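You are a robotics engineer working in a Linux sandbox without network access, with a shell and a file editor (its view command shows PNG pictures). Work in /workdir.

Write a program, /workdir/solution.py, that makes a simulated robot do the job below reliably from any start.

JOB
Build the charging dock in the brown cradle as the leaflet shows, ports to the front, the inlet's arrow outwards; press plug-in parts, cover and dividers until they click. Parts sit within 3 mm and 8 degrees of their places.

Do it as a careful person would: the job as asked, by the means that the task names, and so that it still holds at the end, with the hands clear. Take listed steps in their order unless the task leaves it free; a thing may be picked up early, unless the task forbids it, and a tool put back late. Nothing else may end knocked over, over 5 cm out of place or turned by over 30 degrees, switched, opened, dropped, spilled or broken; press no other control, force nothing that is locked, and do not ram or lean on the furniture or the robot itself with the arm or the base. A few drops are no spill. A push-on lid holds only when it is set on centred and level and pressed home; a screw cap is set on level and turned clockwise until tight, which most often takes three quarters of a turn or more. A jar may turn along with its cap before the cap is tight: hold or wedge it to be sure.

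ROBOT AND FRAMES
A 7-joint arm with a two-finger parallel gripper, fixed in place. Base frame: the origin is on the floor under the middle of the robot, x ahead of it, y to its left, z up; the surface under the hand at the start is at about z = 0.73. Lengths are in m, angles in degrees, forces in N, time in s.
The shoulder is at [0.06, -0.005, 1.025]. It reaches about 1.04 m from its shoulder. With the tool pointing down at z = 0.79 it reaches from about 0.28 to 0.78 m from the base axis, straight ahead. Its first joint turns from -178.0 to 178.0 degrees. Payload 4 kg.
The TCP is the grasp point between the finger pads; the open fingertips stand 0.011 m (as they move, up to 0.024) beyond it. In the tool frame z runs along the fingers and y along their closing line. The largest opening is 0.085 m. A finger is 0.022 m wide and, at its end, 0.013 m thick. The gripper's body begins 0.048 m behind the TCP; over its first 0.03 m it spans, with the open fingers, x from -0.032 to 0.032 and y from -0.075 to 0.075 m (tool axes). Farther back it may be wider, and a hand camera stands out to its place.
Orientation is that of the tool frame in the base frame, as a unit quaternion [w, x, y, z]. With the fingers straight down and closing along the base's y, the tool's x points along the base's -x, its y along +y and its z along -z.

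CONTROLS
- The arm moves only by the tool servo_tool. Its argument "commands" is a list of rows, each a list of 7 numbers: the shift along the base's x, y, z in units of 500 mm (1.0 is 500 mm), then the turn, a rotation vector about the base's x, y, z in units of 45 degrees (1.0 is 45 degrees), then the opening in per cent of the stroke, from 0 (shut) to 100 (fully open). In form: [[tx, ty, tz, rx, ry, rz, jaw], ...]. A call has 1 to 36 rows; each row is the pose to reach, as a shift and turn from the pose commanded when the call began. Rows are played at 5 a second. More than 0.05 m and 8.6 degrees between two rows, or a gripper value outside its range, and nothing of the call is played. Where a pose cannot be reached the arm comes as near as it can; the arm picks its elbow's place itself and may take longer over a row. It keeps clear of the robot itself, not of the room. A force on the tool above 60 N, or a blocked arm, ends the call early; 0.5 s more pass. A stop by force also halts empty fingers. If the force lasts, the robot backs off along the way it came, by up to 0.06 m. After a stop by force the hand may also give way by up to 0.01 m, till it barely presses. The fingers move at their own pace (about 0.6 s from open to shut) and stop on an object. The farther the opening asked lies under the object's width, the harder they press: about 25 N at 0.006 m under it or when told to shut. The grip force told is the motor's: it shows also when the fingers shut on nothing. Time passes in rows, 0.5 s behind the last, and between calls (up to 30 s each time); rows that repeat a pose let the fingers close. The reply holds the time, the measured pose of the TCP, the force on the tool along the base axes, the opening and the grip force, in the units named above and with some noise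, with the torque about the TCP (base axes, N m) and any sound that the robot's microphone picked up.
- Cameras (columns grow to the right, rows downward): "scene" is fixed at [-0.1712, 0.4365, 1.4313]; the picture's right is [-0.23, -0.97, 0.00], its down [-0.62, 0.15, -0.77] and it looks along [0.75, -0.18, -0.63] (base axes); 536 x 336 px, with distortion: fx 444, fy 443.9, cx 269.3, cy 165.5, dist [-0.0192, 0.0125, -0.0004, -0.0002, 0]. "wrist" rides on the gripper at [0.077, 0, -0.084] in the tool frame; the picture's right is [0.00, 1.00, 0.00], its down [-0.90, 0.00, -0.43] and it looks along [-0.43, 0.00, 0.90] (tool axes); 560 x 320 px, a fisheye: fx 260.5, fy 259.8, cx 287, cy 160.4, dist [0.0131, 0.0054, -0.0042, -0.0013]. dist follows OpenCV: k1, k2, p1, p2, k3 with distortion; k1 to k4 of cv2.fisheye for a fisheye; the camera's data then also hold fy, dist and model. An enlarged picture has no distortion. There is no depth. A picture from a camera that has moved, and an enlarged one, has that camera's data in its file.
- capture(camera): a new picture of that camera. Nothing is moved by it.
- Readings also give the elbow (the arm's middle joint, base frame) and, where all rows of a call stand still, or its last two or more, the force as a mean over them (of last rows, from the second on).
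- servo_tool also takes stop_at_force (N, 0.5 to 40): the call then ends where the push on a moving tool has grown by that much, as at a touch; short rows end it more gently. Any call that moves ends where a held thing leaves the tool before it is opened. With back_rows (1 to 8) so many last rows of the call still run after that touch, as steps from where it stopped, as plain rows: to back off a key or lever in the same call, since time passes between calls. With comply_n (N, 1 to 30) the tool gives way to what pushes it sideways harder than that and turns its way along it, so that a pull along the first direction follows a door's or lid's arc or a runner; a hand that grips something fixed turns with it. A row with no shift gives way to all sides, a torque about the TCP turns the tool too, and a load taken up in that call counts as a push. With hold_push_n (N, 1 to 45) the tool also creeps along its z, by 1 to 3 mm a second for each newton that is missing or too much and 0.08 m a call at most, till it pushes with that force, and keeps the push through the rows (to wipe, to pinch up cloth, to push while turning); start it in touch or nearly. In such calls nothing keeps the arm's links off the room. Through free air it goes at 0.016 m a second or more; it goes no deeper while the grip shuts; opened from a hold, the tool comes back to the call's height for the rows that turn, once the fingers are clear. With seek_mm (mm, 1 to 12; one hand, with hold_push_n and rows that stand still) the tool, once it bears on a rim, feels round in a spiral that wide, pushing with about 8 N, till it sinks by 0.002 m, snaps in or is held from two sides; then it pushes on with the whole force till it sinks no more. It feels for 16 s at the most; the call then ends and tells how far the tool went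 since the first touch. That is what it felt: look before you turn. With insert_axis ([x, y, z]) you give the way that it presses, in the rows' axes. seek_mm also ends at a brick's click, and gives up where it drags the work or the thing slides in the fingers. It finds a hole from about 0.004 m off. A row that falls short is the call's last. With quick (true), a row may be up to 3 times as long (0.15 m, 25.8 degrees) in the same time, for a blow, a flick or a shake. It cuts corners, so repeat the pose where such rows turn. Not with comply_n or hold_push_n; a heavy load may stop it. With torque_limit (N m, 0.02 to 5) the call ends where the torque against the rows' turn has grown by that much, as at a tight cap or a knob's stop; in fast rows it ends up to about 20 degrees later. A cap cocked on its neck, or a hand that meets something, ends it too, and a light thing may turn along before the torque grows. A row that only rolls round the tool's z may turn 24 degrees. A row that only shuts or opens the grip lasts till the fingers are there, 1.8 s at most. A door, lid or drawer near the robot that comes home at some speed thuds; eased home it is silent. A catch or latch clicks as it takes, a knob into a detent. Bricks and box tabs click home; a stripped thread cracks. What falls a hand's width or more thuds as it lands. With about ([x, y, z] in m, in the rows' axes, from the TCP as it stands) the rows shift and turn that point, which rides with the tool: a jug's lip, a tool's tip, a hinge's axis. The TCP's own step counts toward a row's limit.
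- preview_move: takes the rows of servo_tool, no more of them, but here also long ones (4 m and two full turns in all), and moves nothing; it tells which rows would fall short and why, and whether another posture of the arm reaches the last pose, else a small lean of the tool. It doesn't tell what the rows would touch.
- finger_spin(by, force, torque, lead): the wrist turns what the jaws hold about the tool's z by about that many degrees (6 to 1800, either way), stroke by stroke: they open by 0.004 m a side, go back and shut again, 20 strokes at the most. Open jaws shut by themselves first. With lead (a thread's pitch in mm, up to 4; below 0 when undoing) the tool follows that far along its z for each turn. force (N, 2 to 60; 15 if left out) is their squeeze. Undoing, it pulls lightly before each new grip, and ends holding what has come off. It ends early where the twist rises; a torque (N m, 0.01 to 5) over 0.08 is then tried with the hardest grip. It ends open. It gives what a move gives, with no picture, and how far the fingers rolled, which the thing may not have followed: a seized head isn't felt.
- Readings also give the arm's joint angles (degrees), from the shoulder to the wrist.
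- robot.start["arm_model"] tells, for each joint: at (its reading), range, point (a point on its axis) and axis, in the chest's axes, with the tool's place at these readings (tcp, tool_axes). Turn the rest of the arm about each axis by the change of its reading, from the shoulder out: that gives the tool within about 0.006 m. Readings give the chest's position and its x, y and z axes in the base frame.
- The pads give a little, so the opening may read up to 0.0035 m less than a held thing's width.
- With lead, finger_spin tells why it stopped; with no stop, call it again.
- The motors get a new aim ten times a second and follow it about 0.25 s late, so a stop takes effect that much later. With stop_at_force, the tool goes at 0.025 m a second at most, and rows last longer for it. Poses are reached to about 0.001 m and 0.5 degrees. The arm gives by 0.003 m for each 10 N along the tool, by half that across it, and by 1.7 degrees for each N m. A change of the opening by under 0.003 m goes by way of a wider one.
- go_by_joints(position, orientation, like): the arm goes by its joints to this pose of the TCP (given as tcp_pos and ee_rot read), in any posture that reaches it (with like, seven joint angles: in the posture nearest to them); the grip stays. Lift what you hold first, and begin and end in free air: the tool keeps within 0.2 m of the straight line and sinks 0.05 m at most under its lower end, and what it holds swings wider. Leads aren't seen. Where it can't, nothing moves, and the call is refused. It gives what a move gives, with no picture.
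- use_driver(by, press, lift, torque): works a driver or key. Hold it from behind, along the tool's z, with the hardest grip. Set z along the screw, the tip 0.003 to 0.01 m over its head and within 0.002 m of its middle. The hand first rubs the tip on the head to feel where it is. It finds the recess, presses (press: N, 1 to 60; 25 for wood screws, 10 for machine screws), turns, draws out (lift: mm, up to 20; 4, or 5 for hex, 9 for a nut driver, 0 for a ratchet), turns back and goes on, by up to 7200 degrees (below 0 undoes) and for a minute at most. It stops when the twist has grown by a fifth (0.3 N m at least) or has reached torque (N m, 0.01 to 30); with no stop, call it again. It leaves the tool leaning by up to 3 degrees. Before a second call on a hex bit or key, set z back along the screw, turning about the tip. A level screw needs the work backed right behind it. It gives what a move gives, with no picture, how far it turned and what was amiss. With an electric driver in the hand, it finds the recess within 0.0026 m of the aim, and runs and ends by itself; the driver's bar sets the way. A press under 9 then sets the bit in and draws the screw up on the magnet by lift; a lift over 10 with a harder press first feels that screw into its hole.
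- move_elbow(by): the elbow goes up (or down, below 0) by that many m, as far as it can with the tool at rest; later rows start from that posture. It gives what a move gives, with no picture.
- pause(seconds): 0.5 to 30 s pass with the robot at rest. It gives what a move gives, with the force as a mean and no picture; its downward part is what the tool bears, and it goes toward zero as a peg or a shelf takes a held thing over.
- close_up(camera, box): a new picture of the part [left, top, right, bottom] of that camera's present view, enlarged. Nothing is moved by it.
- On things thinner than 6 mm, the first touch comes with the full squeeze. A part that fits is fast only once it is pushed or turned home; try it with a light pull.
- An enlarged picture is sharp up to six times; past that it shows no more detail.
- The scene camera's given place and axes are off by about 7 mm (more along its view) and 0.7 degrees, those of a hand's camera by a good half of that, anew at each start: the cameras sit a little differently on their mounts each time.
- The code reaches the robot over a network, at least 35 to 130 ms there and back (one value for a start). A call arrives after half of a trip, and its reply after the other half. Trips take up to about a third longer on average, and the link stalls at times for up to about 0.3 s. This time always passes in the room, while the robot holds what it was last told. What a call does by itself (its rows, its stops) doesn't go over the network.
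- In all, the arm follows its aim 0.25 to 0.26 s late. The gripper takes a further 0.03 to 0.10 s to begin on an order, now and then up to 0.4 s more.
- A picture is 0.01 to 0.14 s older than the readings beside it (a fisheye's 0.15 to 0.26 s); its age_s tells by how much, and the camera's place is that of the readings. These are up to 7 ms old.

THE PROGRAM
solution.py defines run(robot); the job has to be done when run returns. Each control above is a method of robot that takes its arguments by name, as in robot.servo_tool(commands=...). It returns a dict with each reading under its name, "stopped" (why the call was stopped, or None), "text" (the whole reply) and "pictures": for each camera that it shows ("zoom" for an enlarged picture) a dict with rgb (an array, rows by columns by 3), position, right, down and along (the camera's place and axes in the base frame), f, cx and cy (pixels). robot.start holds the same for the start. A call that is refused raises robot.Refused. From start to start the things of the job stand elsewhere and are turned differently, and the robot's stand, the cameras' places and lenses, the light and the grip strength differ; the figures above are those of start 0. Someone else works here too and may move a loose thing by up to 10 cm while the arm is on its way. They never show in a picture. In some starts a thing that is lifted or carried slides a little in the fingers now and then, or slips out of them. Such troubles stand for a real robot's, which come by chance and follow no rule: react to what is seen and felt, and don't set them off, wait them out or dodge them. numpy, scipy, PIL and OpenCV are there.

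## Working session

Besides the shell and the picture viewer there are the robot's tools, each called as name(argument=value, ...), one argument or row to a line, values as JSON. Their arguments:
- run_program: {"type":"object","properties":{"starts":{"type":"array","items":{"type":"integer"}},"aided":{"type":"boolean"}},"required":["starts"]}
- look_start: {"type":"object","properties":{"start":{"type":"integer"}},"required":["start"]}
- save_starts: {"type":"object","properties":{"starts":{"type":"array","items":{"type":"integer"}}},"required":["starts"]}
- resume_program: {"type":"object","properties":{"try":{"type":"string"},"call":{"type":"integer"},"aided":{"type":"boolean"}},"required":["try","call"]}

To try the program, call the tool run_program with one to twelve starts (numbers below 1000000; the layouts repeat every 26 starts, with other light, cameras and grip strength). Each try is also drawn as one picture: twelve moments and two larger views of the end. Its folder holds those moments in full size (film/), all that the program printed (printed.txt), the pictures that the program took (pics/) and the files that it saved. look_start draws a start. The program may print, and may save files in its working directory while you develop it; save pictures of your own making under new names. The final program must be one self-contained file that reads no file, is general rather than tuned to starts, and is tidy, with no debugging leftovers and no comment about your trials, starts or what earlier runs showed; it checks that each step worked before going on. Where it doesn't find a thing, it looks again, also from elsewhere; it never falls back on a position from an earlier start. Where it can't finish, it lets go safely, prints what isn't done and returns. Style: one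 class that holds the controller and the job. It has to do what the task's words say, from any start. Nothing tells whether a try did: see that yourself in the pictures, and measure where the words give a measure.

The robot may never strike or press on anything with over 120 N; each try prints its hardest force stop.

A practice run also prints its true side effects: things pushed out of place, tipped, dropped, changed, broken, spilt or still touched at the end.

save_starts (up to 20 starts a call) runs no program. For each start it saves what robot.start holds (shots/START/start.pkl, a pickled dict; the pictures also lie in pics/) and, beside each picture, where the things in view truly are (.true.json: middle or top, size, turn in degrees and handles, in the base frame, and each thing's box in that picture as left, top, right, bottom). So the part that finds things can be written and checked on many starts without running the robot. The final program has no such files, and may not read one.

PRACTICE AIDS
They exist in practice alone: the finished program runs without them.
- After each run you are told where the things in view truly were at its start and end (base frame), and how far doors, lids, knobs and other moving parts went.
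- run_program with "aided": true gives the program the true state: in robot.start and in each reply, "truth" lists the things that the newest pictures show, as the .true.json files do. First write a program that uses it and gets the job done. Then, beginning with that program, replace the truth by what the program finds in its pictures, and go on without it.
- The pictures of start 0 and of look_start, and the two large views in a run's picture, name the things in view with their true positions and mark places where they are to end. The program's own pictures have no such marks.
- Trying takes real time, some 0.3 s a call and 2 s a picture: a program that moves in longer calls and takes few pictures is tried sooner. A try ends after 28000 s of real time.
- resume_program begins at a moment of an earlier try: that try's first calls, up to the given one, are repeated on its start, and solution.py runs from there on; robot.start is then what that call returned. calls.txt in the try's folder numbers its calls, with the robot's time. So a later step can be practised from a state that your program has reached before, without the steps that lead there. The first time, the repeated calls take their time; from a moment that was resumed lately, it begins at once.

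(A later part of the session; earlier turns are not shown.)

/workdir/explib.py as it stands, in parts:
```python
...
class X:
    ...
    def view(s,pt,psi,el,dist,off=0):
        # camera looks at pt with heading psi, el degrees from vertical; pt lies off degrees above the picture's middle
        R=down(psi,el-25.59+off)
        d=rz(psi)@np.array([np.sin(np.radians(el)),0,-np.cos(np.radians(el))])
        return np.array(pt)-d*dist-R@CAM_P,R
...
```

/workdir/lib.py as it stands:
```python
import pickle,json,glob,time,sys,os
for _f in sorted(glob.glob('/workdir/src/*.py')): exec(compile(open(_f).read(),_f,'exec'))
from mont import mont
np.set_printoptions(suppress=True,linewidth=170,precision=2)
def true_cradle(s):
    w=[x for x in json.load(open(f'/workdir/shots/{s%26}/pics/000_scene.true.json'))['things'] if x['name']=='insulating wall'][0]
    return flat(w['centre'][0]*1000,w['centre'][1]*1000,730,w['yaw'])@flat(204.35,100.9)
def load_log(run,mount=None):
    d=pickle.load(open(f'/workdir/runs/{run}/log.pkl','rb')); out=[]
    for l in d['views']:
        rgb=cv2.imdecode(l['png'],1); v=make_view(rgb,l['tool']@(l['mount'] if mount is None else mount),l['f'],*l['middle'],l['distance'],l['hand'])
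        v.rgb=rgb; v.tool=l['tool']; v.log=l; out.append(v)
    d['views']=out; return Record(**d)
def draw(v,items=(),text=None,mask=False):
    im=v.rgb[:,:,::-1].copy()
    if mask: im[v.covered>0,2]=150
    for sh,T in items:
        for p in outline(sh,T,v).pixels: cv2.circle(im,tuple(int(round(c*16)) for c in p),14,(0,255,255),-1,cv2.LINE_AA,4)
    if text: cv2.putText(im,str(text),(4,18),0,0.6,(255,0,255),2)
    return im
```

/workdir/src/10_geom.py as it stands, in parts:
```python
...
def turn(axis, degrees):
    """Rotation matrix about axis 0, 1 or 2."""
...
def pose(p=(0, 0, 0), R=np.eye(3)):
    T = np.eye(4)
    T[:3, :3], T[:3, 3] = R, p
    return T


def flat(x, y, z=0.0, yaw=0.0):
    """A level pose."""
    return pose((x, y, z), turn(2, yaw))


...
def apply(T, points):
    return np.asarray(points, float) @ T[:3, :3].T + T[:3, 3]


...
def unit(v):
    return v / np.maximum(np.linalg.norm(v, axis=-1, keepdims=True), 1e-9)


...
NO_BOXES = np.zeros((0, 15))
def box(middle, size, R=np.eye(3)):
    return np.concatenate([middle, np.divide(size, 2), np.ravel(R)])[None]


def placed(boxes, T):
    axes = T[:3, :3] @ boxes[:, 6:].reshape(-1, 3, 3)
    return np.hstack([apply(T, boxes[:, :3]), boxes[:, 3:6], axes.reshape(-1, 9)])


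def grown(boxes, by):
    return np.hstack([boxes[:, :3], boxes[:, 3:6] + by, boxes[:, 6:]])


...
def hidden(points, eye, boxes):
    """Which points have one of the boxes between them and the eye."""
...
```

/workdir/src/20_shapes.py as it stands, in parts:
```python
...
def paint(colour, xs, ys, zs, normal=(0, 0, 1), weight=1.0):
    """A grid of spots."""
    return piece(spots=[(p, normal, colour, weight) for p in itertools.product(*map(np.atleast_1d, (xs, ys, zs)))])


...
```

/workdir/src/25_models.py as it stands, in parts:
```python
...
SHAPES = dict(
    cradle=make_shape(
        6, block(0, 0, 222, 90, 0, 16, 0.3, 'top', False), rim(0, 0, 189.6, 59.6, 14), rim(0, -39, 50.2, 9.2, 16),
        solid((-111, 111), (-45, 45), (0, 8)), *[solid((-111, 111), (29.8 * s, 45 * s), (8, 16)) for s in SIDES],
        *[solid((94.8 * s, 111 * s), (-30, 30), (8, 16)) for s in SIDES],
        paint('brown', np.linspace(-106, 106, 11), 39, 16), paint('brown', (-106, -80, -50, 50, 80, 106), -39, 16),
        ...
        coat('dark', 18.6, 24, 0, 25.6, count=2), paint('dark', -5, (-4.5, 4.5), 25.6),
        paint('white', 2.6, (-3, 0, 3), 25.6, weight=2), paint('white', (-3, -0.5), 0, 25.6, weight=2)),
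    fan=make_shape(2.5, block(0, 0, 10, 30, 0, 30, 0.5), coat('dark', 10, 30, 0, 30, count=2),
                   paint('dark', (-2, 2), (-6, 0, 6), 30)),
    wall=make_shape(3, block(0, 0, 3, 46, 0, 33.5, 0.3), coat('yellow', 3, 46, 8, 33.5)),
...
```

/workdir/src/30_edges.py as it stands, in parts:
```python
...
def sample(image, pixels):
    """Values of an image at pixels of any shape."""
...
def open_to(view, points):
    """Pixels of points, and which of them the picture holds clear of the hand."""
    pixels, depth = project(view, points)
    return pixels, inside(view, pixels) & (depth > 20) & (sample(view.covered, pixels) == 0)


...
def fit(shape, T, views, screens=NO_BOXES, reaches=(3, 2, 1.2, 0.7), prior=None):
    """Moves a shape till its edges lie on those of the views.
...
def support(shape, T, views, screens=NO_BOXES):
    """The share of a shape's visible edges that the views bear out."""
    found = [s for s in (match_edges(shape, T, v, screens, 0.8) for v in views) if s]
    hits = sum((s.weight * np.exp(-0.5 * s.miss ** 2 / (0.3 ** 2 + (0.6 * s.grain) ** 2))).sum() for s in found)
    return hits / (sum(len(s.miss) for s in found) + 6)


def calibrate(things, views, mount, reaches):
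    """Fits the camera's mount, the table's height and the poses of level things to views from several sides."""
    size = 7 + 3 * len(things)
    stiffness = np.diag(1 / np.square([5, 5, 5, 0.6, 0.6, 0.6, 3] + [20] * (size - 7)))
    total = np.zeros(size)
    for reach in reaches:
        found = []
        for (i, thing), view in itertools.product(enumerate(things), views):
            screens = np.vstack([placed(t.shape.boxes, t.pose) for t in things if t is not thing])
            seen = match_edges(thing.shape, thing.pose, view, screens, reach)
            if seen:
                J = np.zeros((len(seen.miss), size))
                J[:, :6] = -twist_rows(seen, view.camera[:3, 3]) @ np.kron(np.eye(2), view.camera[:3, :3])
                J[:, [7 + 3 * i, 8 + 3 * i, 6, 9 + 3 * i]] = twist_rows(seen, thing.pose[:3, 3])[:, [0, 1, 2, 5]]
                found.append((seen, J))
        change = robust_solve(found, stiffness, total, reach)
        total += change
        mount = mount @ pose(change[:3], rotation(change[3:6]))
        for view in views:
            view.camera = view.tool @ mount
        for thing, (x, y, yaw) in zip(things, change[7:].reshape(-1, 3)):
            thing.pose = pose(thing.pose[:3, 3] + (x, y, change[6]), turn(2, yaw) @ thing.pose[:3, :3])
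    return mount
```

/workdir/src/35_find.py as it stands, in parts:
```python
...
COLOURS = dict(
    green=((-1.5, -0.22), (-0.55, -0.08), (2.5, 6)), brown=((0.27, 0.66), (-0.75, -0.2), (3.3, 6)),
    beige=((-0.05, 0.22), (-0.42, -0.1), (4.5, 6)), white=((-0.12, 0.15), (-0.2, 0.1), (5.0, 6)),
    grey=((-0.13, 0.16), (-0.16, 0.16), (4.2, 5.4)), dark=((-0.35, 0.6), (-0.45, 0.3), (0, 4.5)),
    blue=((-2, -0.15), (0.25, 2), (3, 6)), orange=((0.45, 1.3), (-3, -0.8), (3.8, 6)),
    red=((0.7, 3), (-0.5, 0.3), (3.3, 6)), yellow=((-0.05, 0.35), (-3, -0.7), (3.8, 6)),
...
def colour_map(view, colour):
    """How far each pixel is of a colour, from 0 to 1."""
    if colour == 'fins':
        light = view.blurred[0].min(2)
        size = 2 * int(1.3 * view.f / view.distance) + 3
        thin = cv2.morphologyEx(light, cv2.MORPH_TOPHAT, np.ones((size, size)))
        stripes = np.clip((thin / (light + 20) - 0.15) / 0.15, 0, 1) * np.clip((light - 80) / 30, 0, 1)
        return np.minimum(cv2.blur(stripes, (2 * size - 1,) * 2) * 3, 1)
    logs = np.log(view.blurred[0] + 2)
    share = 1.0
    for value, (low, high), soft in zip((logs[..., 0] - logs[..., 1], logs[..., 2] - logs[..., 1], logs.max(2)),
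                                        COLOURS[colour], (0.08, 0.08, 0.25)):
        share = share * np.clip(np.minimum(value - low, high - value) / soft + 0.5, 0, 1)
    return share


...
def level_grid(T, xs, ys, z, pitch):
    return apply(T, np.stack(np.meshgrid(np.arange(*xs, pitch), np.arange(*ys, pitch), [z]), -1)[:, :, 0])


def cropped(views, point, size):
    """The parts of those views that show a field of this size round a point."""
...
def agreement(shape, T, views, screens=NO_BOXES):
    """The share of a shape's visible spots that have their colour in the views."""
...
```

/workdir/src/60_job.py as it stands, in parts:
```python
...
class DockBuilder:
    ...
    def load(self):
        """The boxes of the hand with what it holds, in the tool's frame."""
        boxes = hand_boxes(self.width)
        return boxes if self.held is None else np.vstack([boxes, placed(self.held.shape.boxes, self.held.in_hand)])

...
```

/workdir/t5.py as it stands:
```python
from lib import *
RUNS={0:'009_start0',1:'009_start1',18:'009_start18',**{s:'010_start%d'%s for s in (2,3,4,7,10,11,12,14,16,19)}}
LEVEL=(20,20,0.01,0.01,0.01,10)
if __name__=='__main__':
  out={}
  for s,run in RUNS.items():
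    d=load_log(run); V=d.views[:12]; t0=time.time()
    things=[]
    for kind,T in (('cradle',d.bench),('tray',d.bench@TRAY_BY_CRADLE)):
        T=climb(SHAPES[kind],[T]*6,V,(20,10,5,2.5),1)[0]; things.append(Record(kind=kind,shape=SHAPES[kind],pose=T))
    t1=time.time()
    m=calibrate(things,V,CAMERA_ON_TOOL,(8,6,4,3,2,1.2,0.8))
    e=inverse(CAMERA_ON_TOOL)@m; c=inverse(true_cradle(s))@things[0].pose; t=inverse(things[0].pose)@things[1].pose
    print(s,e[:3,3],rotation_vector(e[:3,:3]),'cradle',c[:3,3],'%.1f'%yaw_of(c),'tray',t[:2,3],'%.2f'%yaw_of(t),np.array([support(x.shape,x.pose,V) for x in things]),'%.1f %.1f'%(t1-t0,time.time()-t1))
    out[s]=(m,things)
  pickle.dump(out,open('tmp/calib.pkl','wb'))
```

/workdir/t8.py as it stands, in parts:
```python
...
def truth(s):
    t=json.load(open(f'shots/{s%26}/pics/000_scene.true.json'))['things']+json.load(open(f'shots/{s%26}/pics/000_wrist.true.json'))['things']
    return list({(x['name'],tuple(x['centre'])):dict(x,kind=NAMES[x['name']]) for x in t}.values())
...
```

View /workdir/tmp/a.png

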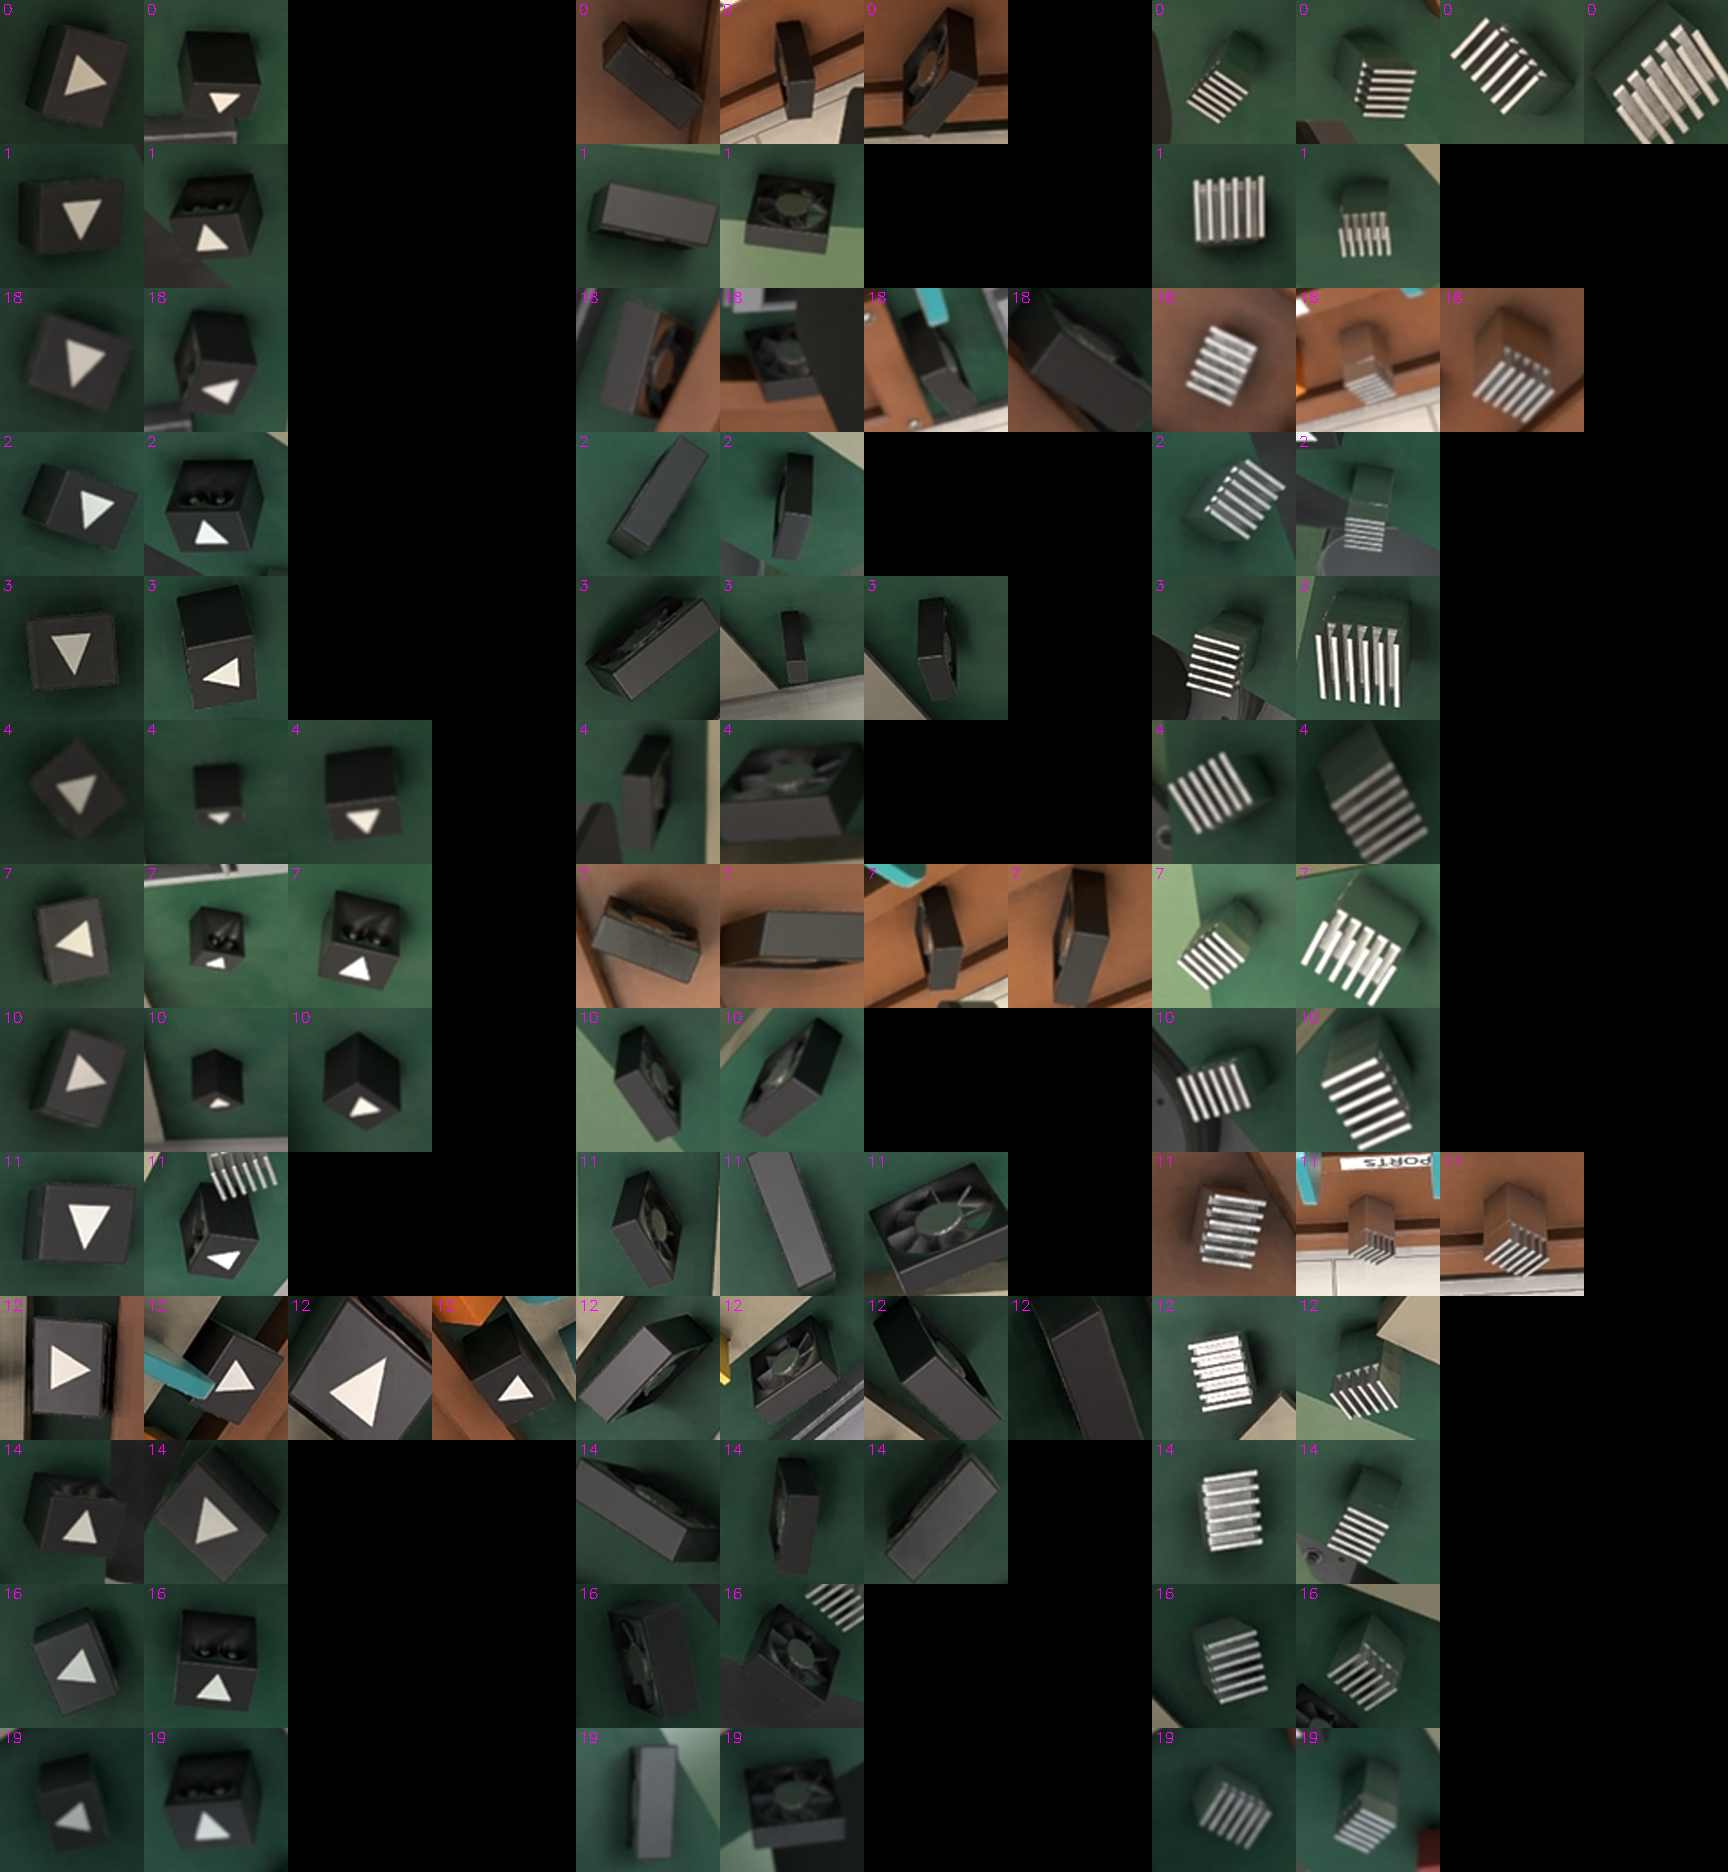

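```bash
cd /workdir && cat > t9.py <<'E'
from t8 import *
cal=pickle.load(open('tmp/calib.pkl','rb'))
def col(V,P,N=(0,0,1),scr=NO_BOXES):
    out=[]
    for v in V:
        px,ok=open_to(v,P); ok&=~hidden(P+np.array(N),v.camera[:3,3],scr)&(unit(v.camera[:3,3]-P)@np.array(N,float)>0.3)
        l=np.log(sample(v.blurred[0],px)[ok]+2); out.append(np.column_stack([l[:,0]-l[:,1],l[:,2]-l[:,1],l.max(1)]))
    return np.vstack(out)
def st(c): return ' '.join('%5.2f..%5.2f'%tuple(np.percentile(c[:,i],(10,90))) for i in range(3)) if len(c) else '-'
for s in RUNS:
    m,things=cal[s]; d=load_log(RUNS[s],m); V=d.views[:12]; tr=truth(s); o='%2d '%s
    tray=things[1]; sh=SHAPES['tray']
    o+='tray '+st(col(V,apply(tray.pose,sh.spots[sh.weights>0])))
    g=level_grid(things[0].pose,(130,330),(-20,50),0,15).reshape(-1,3); o+=' |mat '+st(col(V,g))
    for kind,pts in (('fan',[(0,y,30) for y in(-10,-5,0,5,10)]),('inlet',[(x,y,25.6) for x in(-6,0) for y in(-9,9)])):
        x=[x for x in tr if x['kind']==kind][0]; T=flat(*(np.array(x['centre'])*1000),x['yaw'])@pose(-SHAPES[kind].middle)
        o+=' |%s '%kind+st(col(V,apply(T,pts)))
    print(o)
E
python3 t9.py
```

```text
 0 tray  0.11.. 0.14 -0.27..-0.23  4.67.. 5.24 |mat -0.65.. 0.09 -0.54.. 0.11  4.10.. 4.86 |fan  0.09.. 0.11 -0.11..-0.09  3.84.. 4.16 |inlet  0.09.. 0.10 -0.09..-0.07  3.92.. 4.25
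 1 tray  0.07.. 0.10 -0.26..-0.21  4.63.. 5.13 |mat -0.63..-0.32 -0.43..-0.25  4.18.. 4.48 |fan -0.07.. 0.04 -0.23..-0.06  4.27.. 4.62 |inlet -0.01.. 0.05 -0.11..-0.07  3.64.. 4.51
18 tray  0.07.. 0.09 -0.19..-0.16  4.87.. 5.27 |mat -0.53..-0.35 -0.27..-0.22  4.42.. 4.70 |fan  0.04.. 0.07 -0.03..-0.00  3.98.. 4.29 |inlet  0.02.. 0.05 -0.02.. 0.00  3.94.. 3.98
 2 tray  0.00.. 0.02 -0.19..-0.14  4.82.. 5.23 |mat -0.63..-0.35 -0.34..-0.17  4.32.. 4.75 |fan -0.04..-0.03  0.00.. 0.02  4.24.. 4.26 |inlet -0.05..-0.03 -0.00.. 0.01  3.88.. 3.95
 3 tray -0.13.. 0.08 -0.22..-0.17  4.75.. 5.22 |mat -0.56.. 0.07 -0.45..-0.23  4.29.. 4.80 |fan  0.02.. 0.04 -0.06..-0.02  3.88.. 4.28 |inlet  0.01.. 0.03 -0.06..-0.04  3.79.. 4.03
 4 tray -0.00.. 0.10 -0.23..-0.19  4.70.. 5.11 |mat -0.56..-0.17 -0.38..-0.22  4.12.. 4.55 |fan  0.03.. 0.05 -0.05..-0.03  4.05.. 4.21 |inlet -0.05.. 0.04 -0.10..-0.04  3.75.. 4.01
 7 tray  0.06.. 0.08 -0.25..-0.21  4.96.. 5.48 |mat -0.56.. 0.23 -0.55..-0.27  4.38.. 5.05 |fan  0.03.. 0.04 -0.09..-0.07  4.36.. 4.49 |inlet  0.00.. 0.04 -0.10..-0.06  4.23.. 4.35
10 tray -0.01.. 0.09 -0.19..-0.15  4.85.. 5.26 |mat -0.55..-0.00 -0.42..-0.18  4.29.. 4.96 |fan  0.03.. 0.05 -0.01.. 0.01  4.27.. 4.33 |inlet -0.07.. 0.05 -0.08..-0.01  3.96.. 4.20
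11 tray  0.04.. 0.07 -0.18..-0.13  4.86.. 5.27 |mat -0.58..-0.40 -0.25..-0.19  4.31.. 4.72 |fan  0.01.. 0.02  0.00.. 0.02  4.12.. 4.60 |inlet  0.00.. 0.03 -0.00.. 0.02  4.09.. 4.21
12 tray  0.03.. 0.10 -0.18..-0.15  4.77.. 5.33 |mat -0.51..-0.36 -0.25..-0.20  4.43.. 4.66 |fan  0.05.. 0.07 -0.02.. 0.01  3.93.. 4.72 |inlet  0.05.. 0.07 -0.03.. 0.01  4.02.. 4.52
14 tray  0.05.. 0.07 -0.20..-0.17  4.76.. 5.23 |mat -0.63..-0.39 -0.35..-0.20  4.21.. 4.63 |fan  0.01.. 0.02 -0.03..-0.01  3.85.. 4.38 |inlet  0.01.. 0.03 -0.03..-0.01  3.75.. 4.19
16 tray  0.01.. 0.03 -0.20..-0.17  4.62.. 5.08 |mat -0.62..-0.40 -0.27..-0.20  4.21.. 4.53 |fan -0.05..-0.02 -0.03..-0.02  3.60.. 3.79 |inlet -0.07..-0.02 -0.04.. 0.01  3.74.. 4.15
19 tray -0.01.. 0.01 -0.16..-0.11  4.68.. 5.11 |mat -0.80..-0.41 -0.36..-0.14  4.24.. 4.69 |fan -0.06..-0.05  0.03.. 0.04  4.14.. 4.70 |inlet -0.07..-0.05  0.02.. 0.04  3.56.. 4.03
```

```bash
cd /workdir && python3 - <<'E'
s=open('src/35_find.py').read()
s=s.replace("dark=((-0.35, 0.6), (-0.45, 0.3), (0, 4.5)),","slate=((-0.17, 0.2), (-0.2, 0.14), (0, 4.85)),")
s=s.replace('''    if colour == 'fins':
        light = view.blurred[0].min(2)
        size = 2 * int(1.3 * view.f / view.distance) + 3
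        thin = cv2.morphologyEx(light, cv2.MORPH_TOPHAT, np.ones((size, size)))
        stripes = np.clip((thin / (light + 20) - 0.15) / 0.15, 0, 1) * np.clip((light - 80) / 30, 0, 1)
        return np.minimum(cv2.blur(stripes, (2 * size - 1,) * 2) * 3, 1)
''','''    if colour == 'dark':
        return np.maximum(colour_map(view, 'slate'), np.clip((42 - view.blurred[0].max(2)) / 10, 0, 1))
    if colour in ('fins', 'mark'):
        light = view.blurred[0].min(2)
        size = 2 * int((1.3 if colour == 'fins' else 7) * view.f / view.distance) + 3
        thin = cv2.morphologyEx(light, cv2.MORPH_TOPHAT, np.ones((size, size))) / (light + 20)
        if colour == 'mark':
            return np.clip((thin - 0.25) / 0.15, 0, 1) * np.clip((light - 70) / 30, 0, 1)
        stripes = np.clip((thin - 0.12) / 0.12, 0, 1) * np.clip((light - 60) / 30, 0, 1)
        return np.minimum(cv2.blur(stripes, (2 * size - 1,) * 2) * 3, 1)
''')
open('src/35_find.py','w').write(s)
s=open('src/25_models.py').read()
s=s.replace("paint('white', 2.6, (-3, 0, 3), 25.6, weight=2), paint('white', (-3, -0.5), 0, 25.6, weight=2))","paint('mark', 2.6, (-3, 0, 3), 25.6, weight=2), paint('mark', (-3, -0.5), 0, 25.6, weight=2))")
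s=s.replace("paint('dark', (-2, 2), (-6, 0, 6), 30))","paint('slate', (-2, 2), (-6, 0, 6), 30))")
open('src/25_models.py','w').write(s)
E
cat > t9.py <<'E'
from t8 import *
cal=pickle.load(open('tmp/calib.pkl','rb'))
res={}
for s in RUNS:
    m,things=cal[s]; d=load_log(RUNS[s],m); V=d.views[:12]; tr=truth(s); o='%2d '%s; E=[]
    Ts=[]
    for x in tr:
        sh=SHAPES[x['kind']]; T=pose(np.array(x['centre'])*1000,turn(2,x['yaw'])@turn(0,x['tilt']))@pose(-sh.middle); Ts.append(T)
    for i,x in enumerate(tr):
        sh=SHAPES[x['kind']]; scr=np.vstack([placed(t.shape.boxes,t.pose) for t in things]+[placed(SHAPES[y['kind']].boxes,Ts[j]) for j,y in enumerate(tr) if j!=i])
        C=cropped(V,apply(Ts[i],sh.middle),sh.size.max()*1.3+30)
        T=fit(sh,Ts[i],C,scr,(3,2,1.2,0.7)); e=apply(T,sh.middle)-apply(Ts[i],sh.middle); E.append(e)
        res.setdefault(x['kind'],[]).append((support(sh,T,C,scr),agreement(sh,T,C,scr),*e,s,x['tilt']))
    print(s,np.median(E,0),np.std(E,0),things[0].pose[2,3])
for k,r in res.items():
    r=np.array(r); print(k,'support',np.percentile(r[:,0],(0,10,50,100)),'agree',np.percentile(r[:,1],(0,10,50,100)),'err',np.median(r[:,2:5],0),'worst',r[np.argsort(r[:,0]*r[:,1])[:3],5:].astype(int).tolist())
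E
python3 t9.py
```

```text
0 [ 0.38  0.05 -0.71] [0.36 0.39 0.85] 729.0412776408533
1 [ 0.34  0.74 -3.07] [0.38 0.45 0.85] 726.6330363744177
18 [ 0.28 -0.3   0.06] [0.67 0.44 0.81] 730.2939260059148
2 [ 0.2  -0.06  0.89] [0.75 0.46 0.95] 730.9083480934969
3 [ 0.22 -0.02 -0.97] [0.27 0.37 0.41] 728.8483199466301
4 [-0.28  0.08 -0.35] [0.38 0.46 0.54] 729.7200526120525
7 [ 0.16 -0.56  1.28] [0.71 0.42 0.79] 730.9890835083543
10 [ 0.29  0.28 -0.78] [0.47 0.8  0.94] 728.7750625059817
11 [-0.23 -0.1   1.33] [0.42 0.28 0.79] 731.4734312906769
12 [-0.1   0.11 -0.1 ] [0.39 0.37 0.64] 729.7271543969204
14 [-0.1  -0.02  0.05] [0.36 0.3  0.53] 730.0453118886288
16 [ 0.09 -0.03  1.46] [0.44 0.4  0.61] 731.5237964798677
19 [-0.07  0.16 -0.17] [0.58 0.43 0.45] 729.6783669500173
case support [0.63 0.64 0.73 0.82] agree [0.96 0.96 0.98 0.99] err [ 0.19 -0.01  0.06] worst [[1, 0], [7, 0], [18, 0]]
board support [0.54 0.58 0.68 0.76] agree [0.51 0.54 0.66 0.77] err [-0.12 -0.12  0.06] worst [[7, 0], [10, 0], [12, 0]]
inlet support [0.61 0.62 0.74 0.83] agree [0.87 0.88 0.91 0.98] err [ 0.37  0.24 -0.55] worst [[7, 0], [18, 0], [1, 0]]
wall support [0.57 0.67 0.8  0.9 ] agree [0.6  0.65 0.82 0.92] err [ 0.03 -0.04 -0.63] worst [[18, 0], [10, 0], [1, 0]]
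fan support [0.63 0.66 0.7  0.84] agree [0.75 0.83 0.92 0.97] err [-0.09  0.2  -0.53] worst [[0, 0], [7, 0], [18, 0]]
fuse support [0.69 0.71 0.76 0.82] agree [0.33 0.41 0.59 0.82] err [ 0.13 -0.14  0.56] worst [[19, 0], [16, 0], [18, 0]]
sink support [0.49 0.64 0.75 0.89] agree [0.51 0.64 0.96 0.98] err [-0.    0.08  0.27] worst [[2, 0], [7, 90], [19, 0]]
blue support [0.42 0.58 0.68 0.87] agree [0.5  0.72 0.85 0.94] err [ 0.16 -0.03 -0.08] worst [[19, 90], [1, 90], [11, 90]]
orange support [0.36 0.55 0.71 0.84] agree [0.07 0.35 0.49 0.78] err [ 0.13  0.04 -0.18] worst [[10, 90], [3, 90], [10, 80]]
cover support [0.63 0.67 0.79 0.89] agree [0.95 0.96 0.98 0.99] err [ 0.32 -0.32  0.59] worst [[0, 0], [7, 0], [10, 0]]
divider support [0.59 0.63 0.72 0.8 ] agree [0.01 0.19 0.53 0.94] err [ 0.05 -0.02 -0.33] worst [[18, 0], [0, 0], [0, 0]]
```

```bash
cd /workdir && sed -i 's/\[5, 5, 5, 0.6, 0.6, 0.6, 3\]/[5, 5, 5, 0.6, 0.6, 0.6, 0.05]/' src/30_edges.py && python3 t5.py && cat > t9.py <<'E'
from t8 import *
cal=pickle.load(open('tmp/calib.pkl','rb'))
res={}
for s in RUNS:
    m,things=cal[s]; d=load_log(RUNS[s],m); V=d.views[:12]; tr=truth(s)
    Ts=[pose(np.array(x['centre'])*1000,turn(2,x['yaw'])@turn(0,x['tilt']))@pose(-SHAPES[x['kind']].middle) for x in tr]
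    for i,x in enumerate(tr):
        if x['tilt']>2 and x['kind']!='blue': continue
        sh=SHAPES[x['kind']]; scr=np.vstack([placed(t.shape.boxes,t.pose) for t in things]+[placed(SHAPES[y['kind']].boxes,Ts[j]) for j,y in enumerate(tr) if j!=i])
        C=cropped(V,apply(Ts[i],sh.middle),sh.size.max()*1.3+30)
        T=fit(sh,Ts[i],C,scr,(3,2,1.2,0.7)); P=apply(T,sh.spots); N=sh.normals@T[:3,:3].T; scr=np.vstack([scr,grown(placed(sh.boxes,T),-.45)])
        for v in C:
            px,ok=open_to(v,P); ok&=~hidden(P+N,v.camera[:3,3],scr)&((unit(v.camera[:3,3]-P)*N).sum(1)>0.35)&(sh.weights>0)
            l=np.log(sample(v.blurred[0],px)+2); l=np.column_stack([l[:,0]-l[:,1],l[:,2]-l[:,1],l.max(1)])
            for c,a in zip(sh.colours[ok],l[ok]): res.setdefault((x['kind'],str(c)),[]).append(a)
for k,r in sorted(res.items()):
    r=np.array(r); print(k,len(r),*[np.percentile(r[:,i],(2,10,50,90,98)) for i in range(3)],COLOURS.get(k[1]))
E
python3 t9.py
```

```text
0 [-0.55 -0.19 -1.99] [-0.06  0.04  0.23] cradle [ 0.58  0.33 -0.03] 0.0 tray [-110.65 -125.12] 0.05 [0.71 0.7 ] 4.2 0.3
1 [ 2.18  2.37 -5.16] [-0.4   0.03 -0.09] cradle [-0.52 -0.42 -0.  ] -0.0 tray [-110.37 -125.08] 0.05 [0.66 0.75] 3.9 0.2
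18 [-0.32  0.87  1.75] [-0.51  0.89 -0.11] cradle [12.9  -3.28  0.  ] 1.1 tray [-125.63 -120.66] -1.44 [0.7  0.77] 3.8 0.4
2 [-4.11 -2.07 -3.85] [0.16 0.13 0.03] cradle [ 0.37  0.15 -0.  ] -0.0 tray [-109.96 -125.24] 0.05 [0.76 0.73] 3.7 0.4
3 [-1.34  4.11 -2.48] [-0.26 -0.11  0.25] cradle [-0.37  0.09 -0.01] 0.1 tray [-110.08 -125.01] -0.07 [0.82 0.86] 3.7 0.3
4 [-5.27  0.88 -0.89] [ 0.22 -0.28 -0.25] cradle [-0.55  0.85 -0.01] 0.1 tray [-110.34 -125.12] 0.06 [0.73 0.8 ] 3.4 0.3
7 [ 4.29 -1.86 -0.95] [ 0.08 -0.05 -0.18] cradle [23.89  2.87  0.  ] -0.9 tray [-132.21 -130.65] 0.71 [0.68 0.77] 3.7 0.4
10 [ 1.25 -1.35 -1.85] [ 0.6   0.39 -0.1 ] cradle [-0.52  0.98 -0.03] -0.1 tray [-109.74 -125.11] -0.05 [0.71 0.7 ] 4.4 0.4
11 [-2.65 -3.69  1.  ] [-0.1  -0.23  0.24] cradle [-0.52  0.15  0.01] -0.0 tray [-110.14 -125.14] 0.01 [0.79 0.81] 3.8 0.3
12 [ 3.98 -5.92  1.76] [-0.52 -0.02  0.1 ] cradle [-0.76  0.26 -0.01] -0.0 tray [-110.13 -124.97] 0.04 [0.83 0.86] 3.9 0.4
14 [ 2.48  0.06 -1.03] [-0.21  0.24  0.12] cradle [0.18 0.16 0.  ] -0.1 tray [-110.01 -125.03] 0.02 [0.85 0.84] 3.5 0.3
16 [2.05 3.56 1.49] [0.11 0.61 0.03] cradle [-1.2   0.96  0.02] 0.2 tray [-110.16 -125.11] -0.08 [0.78 0.78] 3.1 0.3
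19 [ 2.07  1.64 -6.6 ] [ 0.25 -0.04 -0.02] cradle [-0.    0.35 -0.01] 0.0 tray [-110.26 -125.21] -0.05 [0.68 0.68] 3.4 0.3
('blue', 'blue') 1179 [-0.86 -0.66 -0.44 -0.2   0.08] [-0.15  0.24  0.45  0.54  0.58] [3.42 4.   5.05 5.35 5.46] ((-2, -0.15), (0.25, 2), (3, 6))
('blue', 'gold') 197 [-0.48 -0.29  0.11  0.19  0.22] [-0.53 -0.49 -0.4   0.37  0.54] [4.37 4.53 5.   5.5  5.55] ((0.08, 0.4), (-0.9, -0.33), (4.6, 6))
('board', 'blue') 549 [-0.67 -0.58 -0.45 -0.31 -0.2 ] [0.11 0.3  0.42 0.49 0.53] [4.54 4.87 5.1  5.3  5.35] ((-2, -0.15), (0.25, 2), (3, 6))
('board', 'orange') 360 [0.13 0.35 0.51 0.59 0.63] [-0.93 -0.81 -0.64 -0.49 -0.4 ] [4.87 5.1  5.3  5.46 5.51] ((0.45, 1.3), (-3, -0.8), (3.8, 6))
('board', 'red') 162 [0.28 0.4  0.77 0.91 0.97] [-0.31 -0.21 -0.13 -0.06 -0.05] [4.65 4.78 5.   5.23 5.27] ((0.7, 3), (-0.5, 0.3), (3.3, 6))
('board', 'yellow') 273 [0.   0.01 0.08 0.12 0.16] [-1.01 -0.94 -0.81 -0.63 -0.57] [5.27 5.32 5.46 5.55 5.55] ((-0.05, 0.35), (-3, -0.7), (3.8, 6))
('case', 'grey') 1394 [-0.09 -0.06  0.    0.03  0.06] [-0.07 -0.05  0.01  0.03  0.06] [4.52 4.63 4.89 5.1  5.21] ((-0.13, 0.16), (-0.16, 0.16), (4.2, 5.4))
('cover', 'white') 709 [-0.04 -0.02  0.03  0.06  0.09] [-0.11 -0.1  -0.05 -0.02 -0.  ] [5.12 5.22 5.38 5.54 5.55] ((-0.12, 0.15), (-0.2, 0.1), (5.0, 6))
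('divider', 'teal') 389 [-1.14 -1.   -0.69 -0.48 -0.32] [-0.18 -0.15 -0.07 -0.01  0.02] [3.77 3.94 4.26 4.5  4.6 ] ((-3, -0.55), (-0.15, 0.2), (3, 6))
('fan', 'dark') 273 [-0.66 -0.49 -0.02  0.15  0.58] [-0.52 -0.31 -0.09 -0.    0.02] [2.81 3.13 3.95 4.41 4.72] None
('fan', 'slate') 237 [-0.05 -0.04  0.04  0.07  0.11] [-0.1  -0.08 -0.02  0.02  0.04] [3.64 3.87 4.25 4.5  4.69] ((-0.17, 0.2), (-0.2, 0.14), (0, 4.85))
('fuse', 'red') 183 [0.24 0.45 0.78 1.01 1.11] [-0.38 -0.31 -0.17 -0.08 -0.05] [3.59 4.13 4.84 5.17 5.28] ((0.7, 3), (-0.5, 0.3), (3.3, 6))
('inlet', 'dark') 278 [-0.66 -0.42 -0.03  0.06  0.1 ] [-0.37 -0.25 -0.07 -0.    0.02] [2.71 3.23 3.95 4.26 4.52] None
('inlet', 'mark') 161 [-0.04 -0.03  0.03  0.05  0.09] [-0.12 -0.09 -0.04 -0.01 -0.  ] [5.06 5.14 5.41 5.51 5.55] None
('orange', 'gold') 10 [0.49 0.5  0.56 0.63 0.64] [-1.39 -1.33 -1.   -0.89 -0.76] [3.46 3.47 4.35 4.6  4.61] ((0.08, 0.4), (-0.9, -0.33), (4.6, 6))
('orange', 'orange') 519 [0.13 0.36 0.54 0.7  0.78] [-1.46 -1.22 -0.73 -0.49 -0.41] [3.98 4.29 5.09 5.49 5.54] ((0.45, 1.3), (-3, -0.8), (3.8, 6))
('sink', 'fins') 692 [-0.11 -0.06  0.02  0.06  0.08] [-0.16 -0.1  -0.04 -0.    0.02] [4.2  4.47 4.89 5.26 5.42] None
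('wall', 'yellow') 436 [0.01 0.1  0.16 0.23 0.26] [-1.31 -1.13 -0.87 -0.67 -0.51] [4.32 4.65 5.26 5.5  5.55] ((-0.05, 0.35), (-3, -0.7), (3.8, 6))
```

```bash
cd /workdir && python3 - <<'E'
s=open('t9.py').read()
s=s.replace("l=np.log(sample(v.blurred[0],px)+2); l=np.column_stack([l[:,0]-l[:,1],l[:,2]-l[:,1],l.max(1)])","l=hsv(v,px)")
s=s.replace("res={}","""res={}
def hsv(v,px):
    l=cv2.cvtColor(sample(v.blurred[0],px)[None],cv2.COLOR_RGB2HSV)[0]; l[:,0]=(l[:,0]+30)%360-30; l[:,1]*=100; return np.column_stack([l,l[:,1]*l[:,2]/100])""")
s=s.replace("    for i,x in enumerate(tr):\n        if x","""    for t in things:
        for v in V:
            P=apply(t.pose,t.shape.spots); px,ok=open_to(v,P); ok&=(t.shape.weights>0)&~hidden(P+(0,0,1),v.camera[:3,3],np.vstack([grown(placed(SHAPES[y['kind']].boxes,Ts[j]),2) for j,y in enumerate(tr)]))
            res.setdefault((t.kind,''),[]).extend(hsv(v,px)[ok])
            P=level_grid(things[0].pose,(-370,330),(-230,50),0,25).reshape(-1,3); px,ok=open_to(v,P); ok&=~hidden(P+(0,0,1),v.camera[:3,3],np.vstack([grown(placed(SHAPES[y['kind']].boxes,Ts[j]),5) for j,y in enumerate(tr)]+[grown(placed(u.shape.boxes,u.pose),2) for u in things]+[placed(box((0,0,7),(350,115,15)),things[1].pose)]))
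            res.setdefault(('mat',''),[]).extend(hsv(v,px)[ok])
    for i,x in enumerate(tr):
        if x""")
s=s.replace("for i in range(3)],COLOURS.get(k[1]))","for i in range(4)])").replace("(2,10,50,90,98))","(2,10,50,90,98)).astype(int)")
open('t9.py','w').write(s)
E
python3 t9.py; grep -n "tray=make_shape" -A3 src/25_models.py
```

```text
('blue', 'blue') 1179 [ 55 205 217 220 235] [18 41 59 69 76] [ 28  52 153 209 231] [ 10  25  87 127 146]
('blue', 'gold') 197 [ 28  36  42 218 223] [ 2 13 43 53 64] [ 77  90 146 242 254] [  6  16  61  99 116]
('board', 'blue') 549 [196 209 216 218 220] [36 48 58 64 68] [ 91 128 161 197 208] [ 44  68  93 118 127]
('board', 'orange') 360 [21 22 25 31 44] [47 59 68 76 79] [128 162 197 233 245] [ 71 103 132 164 180]
('board', 'red') 162 [ 2  3  5 13 26] [39 46 60 65 68] [102 117 146 184 192] [ 43  59  86 114 120]
('board', 'yellow') 273 [46 48 52 58 59] [45 48 59 65 68] [191 203 232 254 254] [ 99 118 134 157 166]
('case', 'grey') 1394 [ 13  29 189 290 321] [ 0  1  4 10 12] [ 89 100 131 161 180] [ 0  1  5 13 17]
('cover', 'white') 709 [ 21  27  37 102 177] [ 2  3  8 13 18] [166 183 215 252 254] [ 5  7 17 28 40]
('cradle', '') 1249 [18 19 22 27 37] [17 29 50 58 61] [ 87 102 134 163 185] [ 20  33  66  87 102]
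('divider', 'teal') 389 [145 160 171 178 181] [28 39 51 64 70] [41 49 68 88 97] [18 21 33 51 62]
('fan', 'dark') 273 [  4  17  84 156 205] [ 1  3 12 45 70] [ 14  20  50  80 109] [ 1  2  5 15 29]
('fan', 'slate') 237 [-16  -1  29 208 303] [ 1  2  6 12 19] [ 36  45  67  88 107] [ 0  1  4  9 11]
('fuse', 'red') 183 [ 2  3  6 14 26] [38 49 60 73 77] [ 34  60 124 173 195] [ 16  35  76 106 116]
('inlet', 'dark') 278 [ -4  14  89 161 203] [ 2  4 11 37 53] [13 23 49 68 89] [ 1  2  4 10 13]
('inlet', 'mark') 161 [ 24  26  40 123 176] [ 0  3  8 13 18] [155 169 221 245 254] [ 0  5 16 27 36]
('mat', '') 12554 [120 133 145 152 157] [18 29 36 43 48] [ 46  58  79  99 114] [12 19 28 38 44]
('orange', 'gold') 10 [25 25 26 31 31] [72 77 81 89 91] [29 30 75 97 98] [26 27 59 78 80]
('orange', 'orange') 519 [21 22 25 31 43] [45 59 72 86 90] [ 51  70 160 240 253] [ 29  46 122 165 182]
('sink', 'fins') 692 [ 15  24  41 173 200] [ 2  3  6 14 19] [ 64  85 130 191 223] [ 2  4  8 16 20]
('tray', '') 1084 [ 35  37  42  58 174] [12 15 22 30 50] [ 82 120 157 192 223] [17 20 37 50 61]
('wall', 'yellow') 436 [40 42 45 50 58] [44 54 64 75 80] [ 72 102 191 242 253] [ 38  69 119 146 157]
34:    tray=make_shape(
35-        6, block(0, 0, 345, 110, 0, 14, 0, 'top'), rim(-3 * TRAY_PITCH, 24, 19.6, 25.6, 14),
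36-        rim(-TRAY_PITCH, 24, 12, 31.5, 14), *[rim(x, -33, 19.6, 15.7, 14) for x in (-102.5, -61.5)],
37-        *[rim(x, -33, length, width, 14) for x, length, width in TRAY_SLOTS],
```

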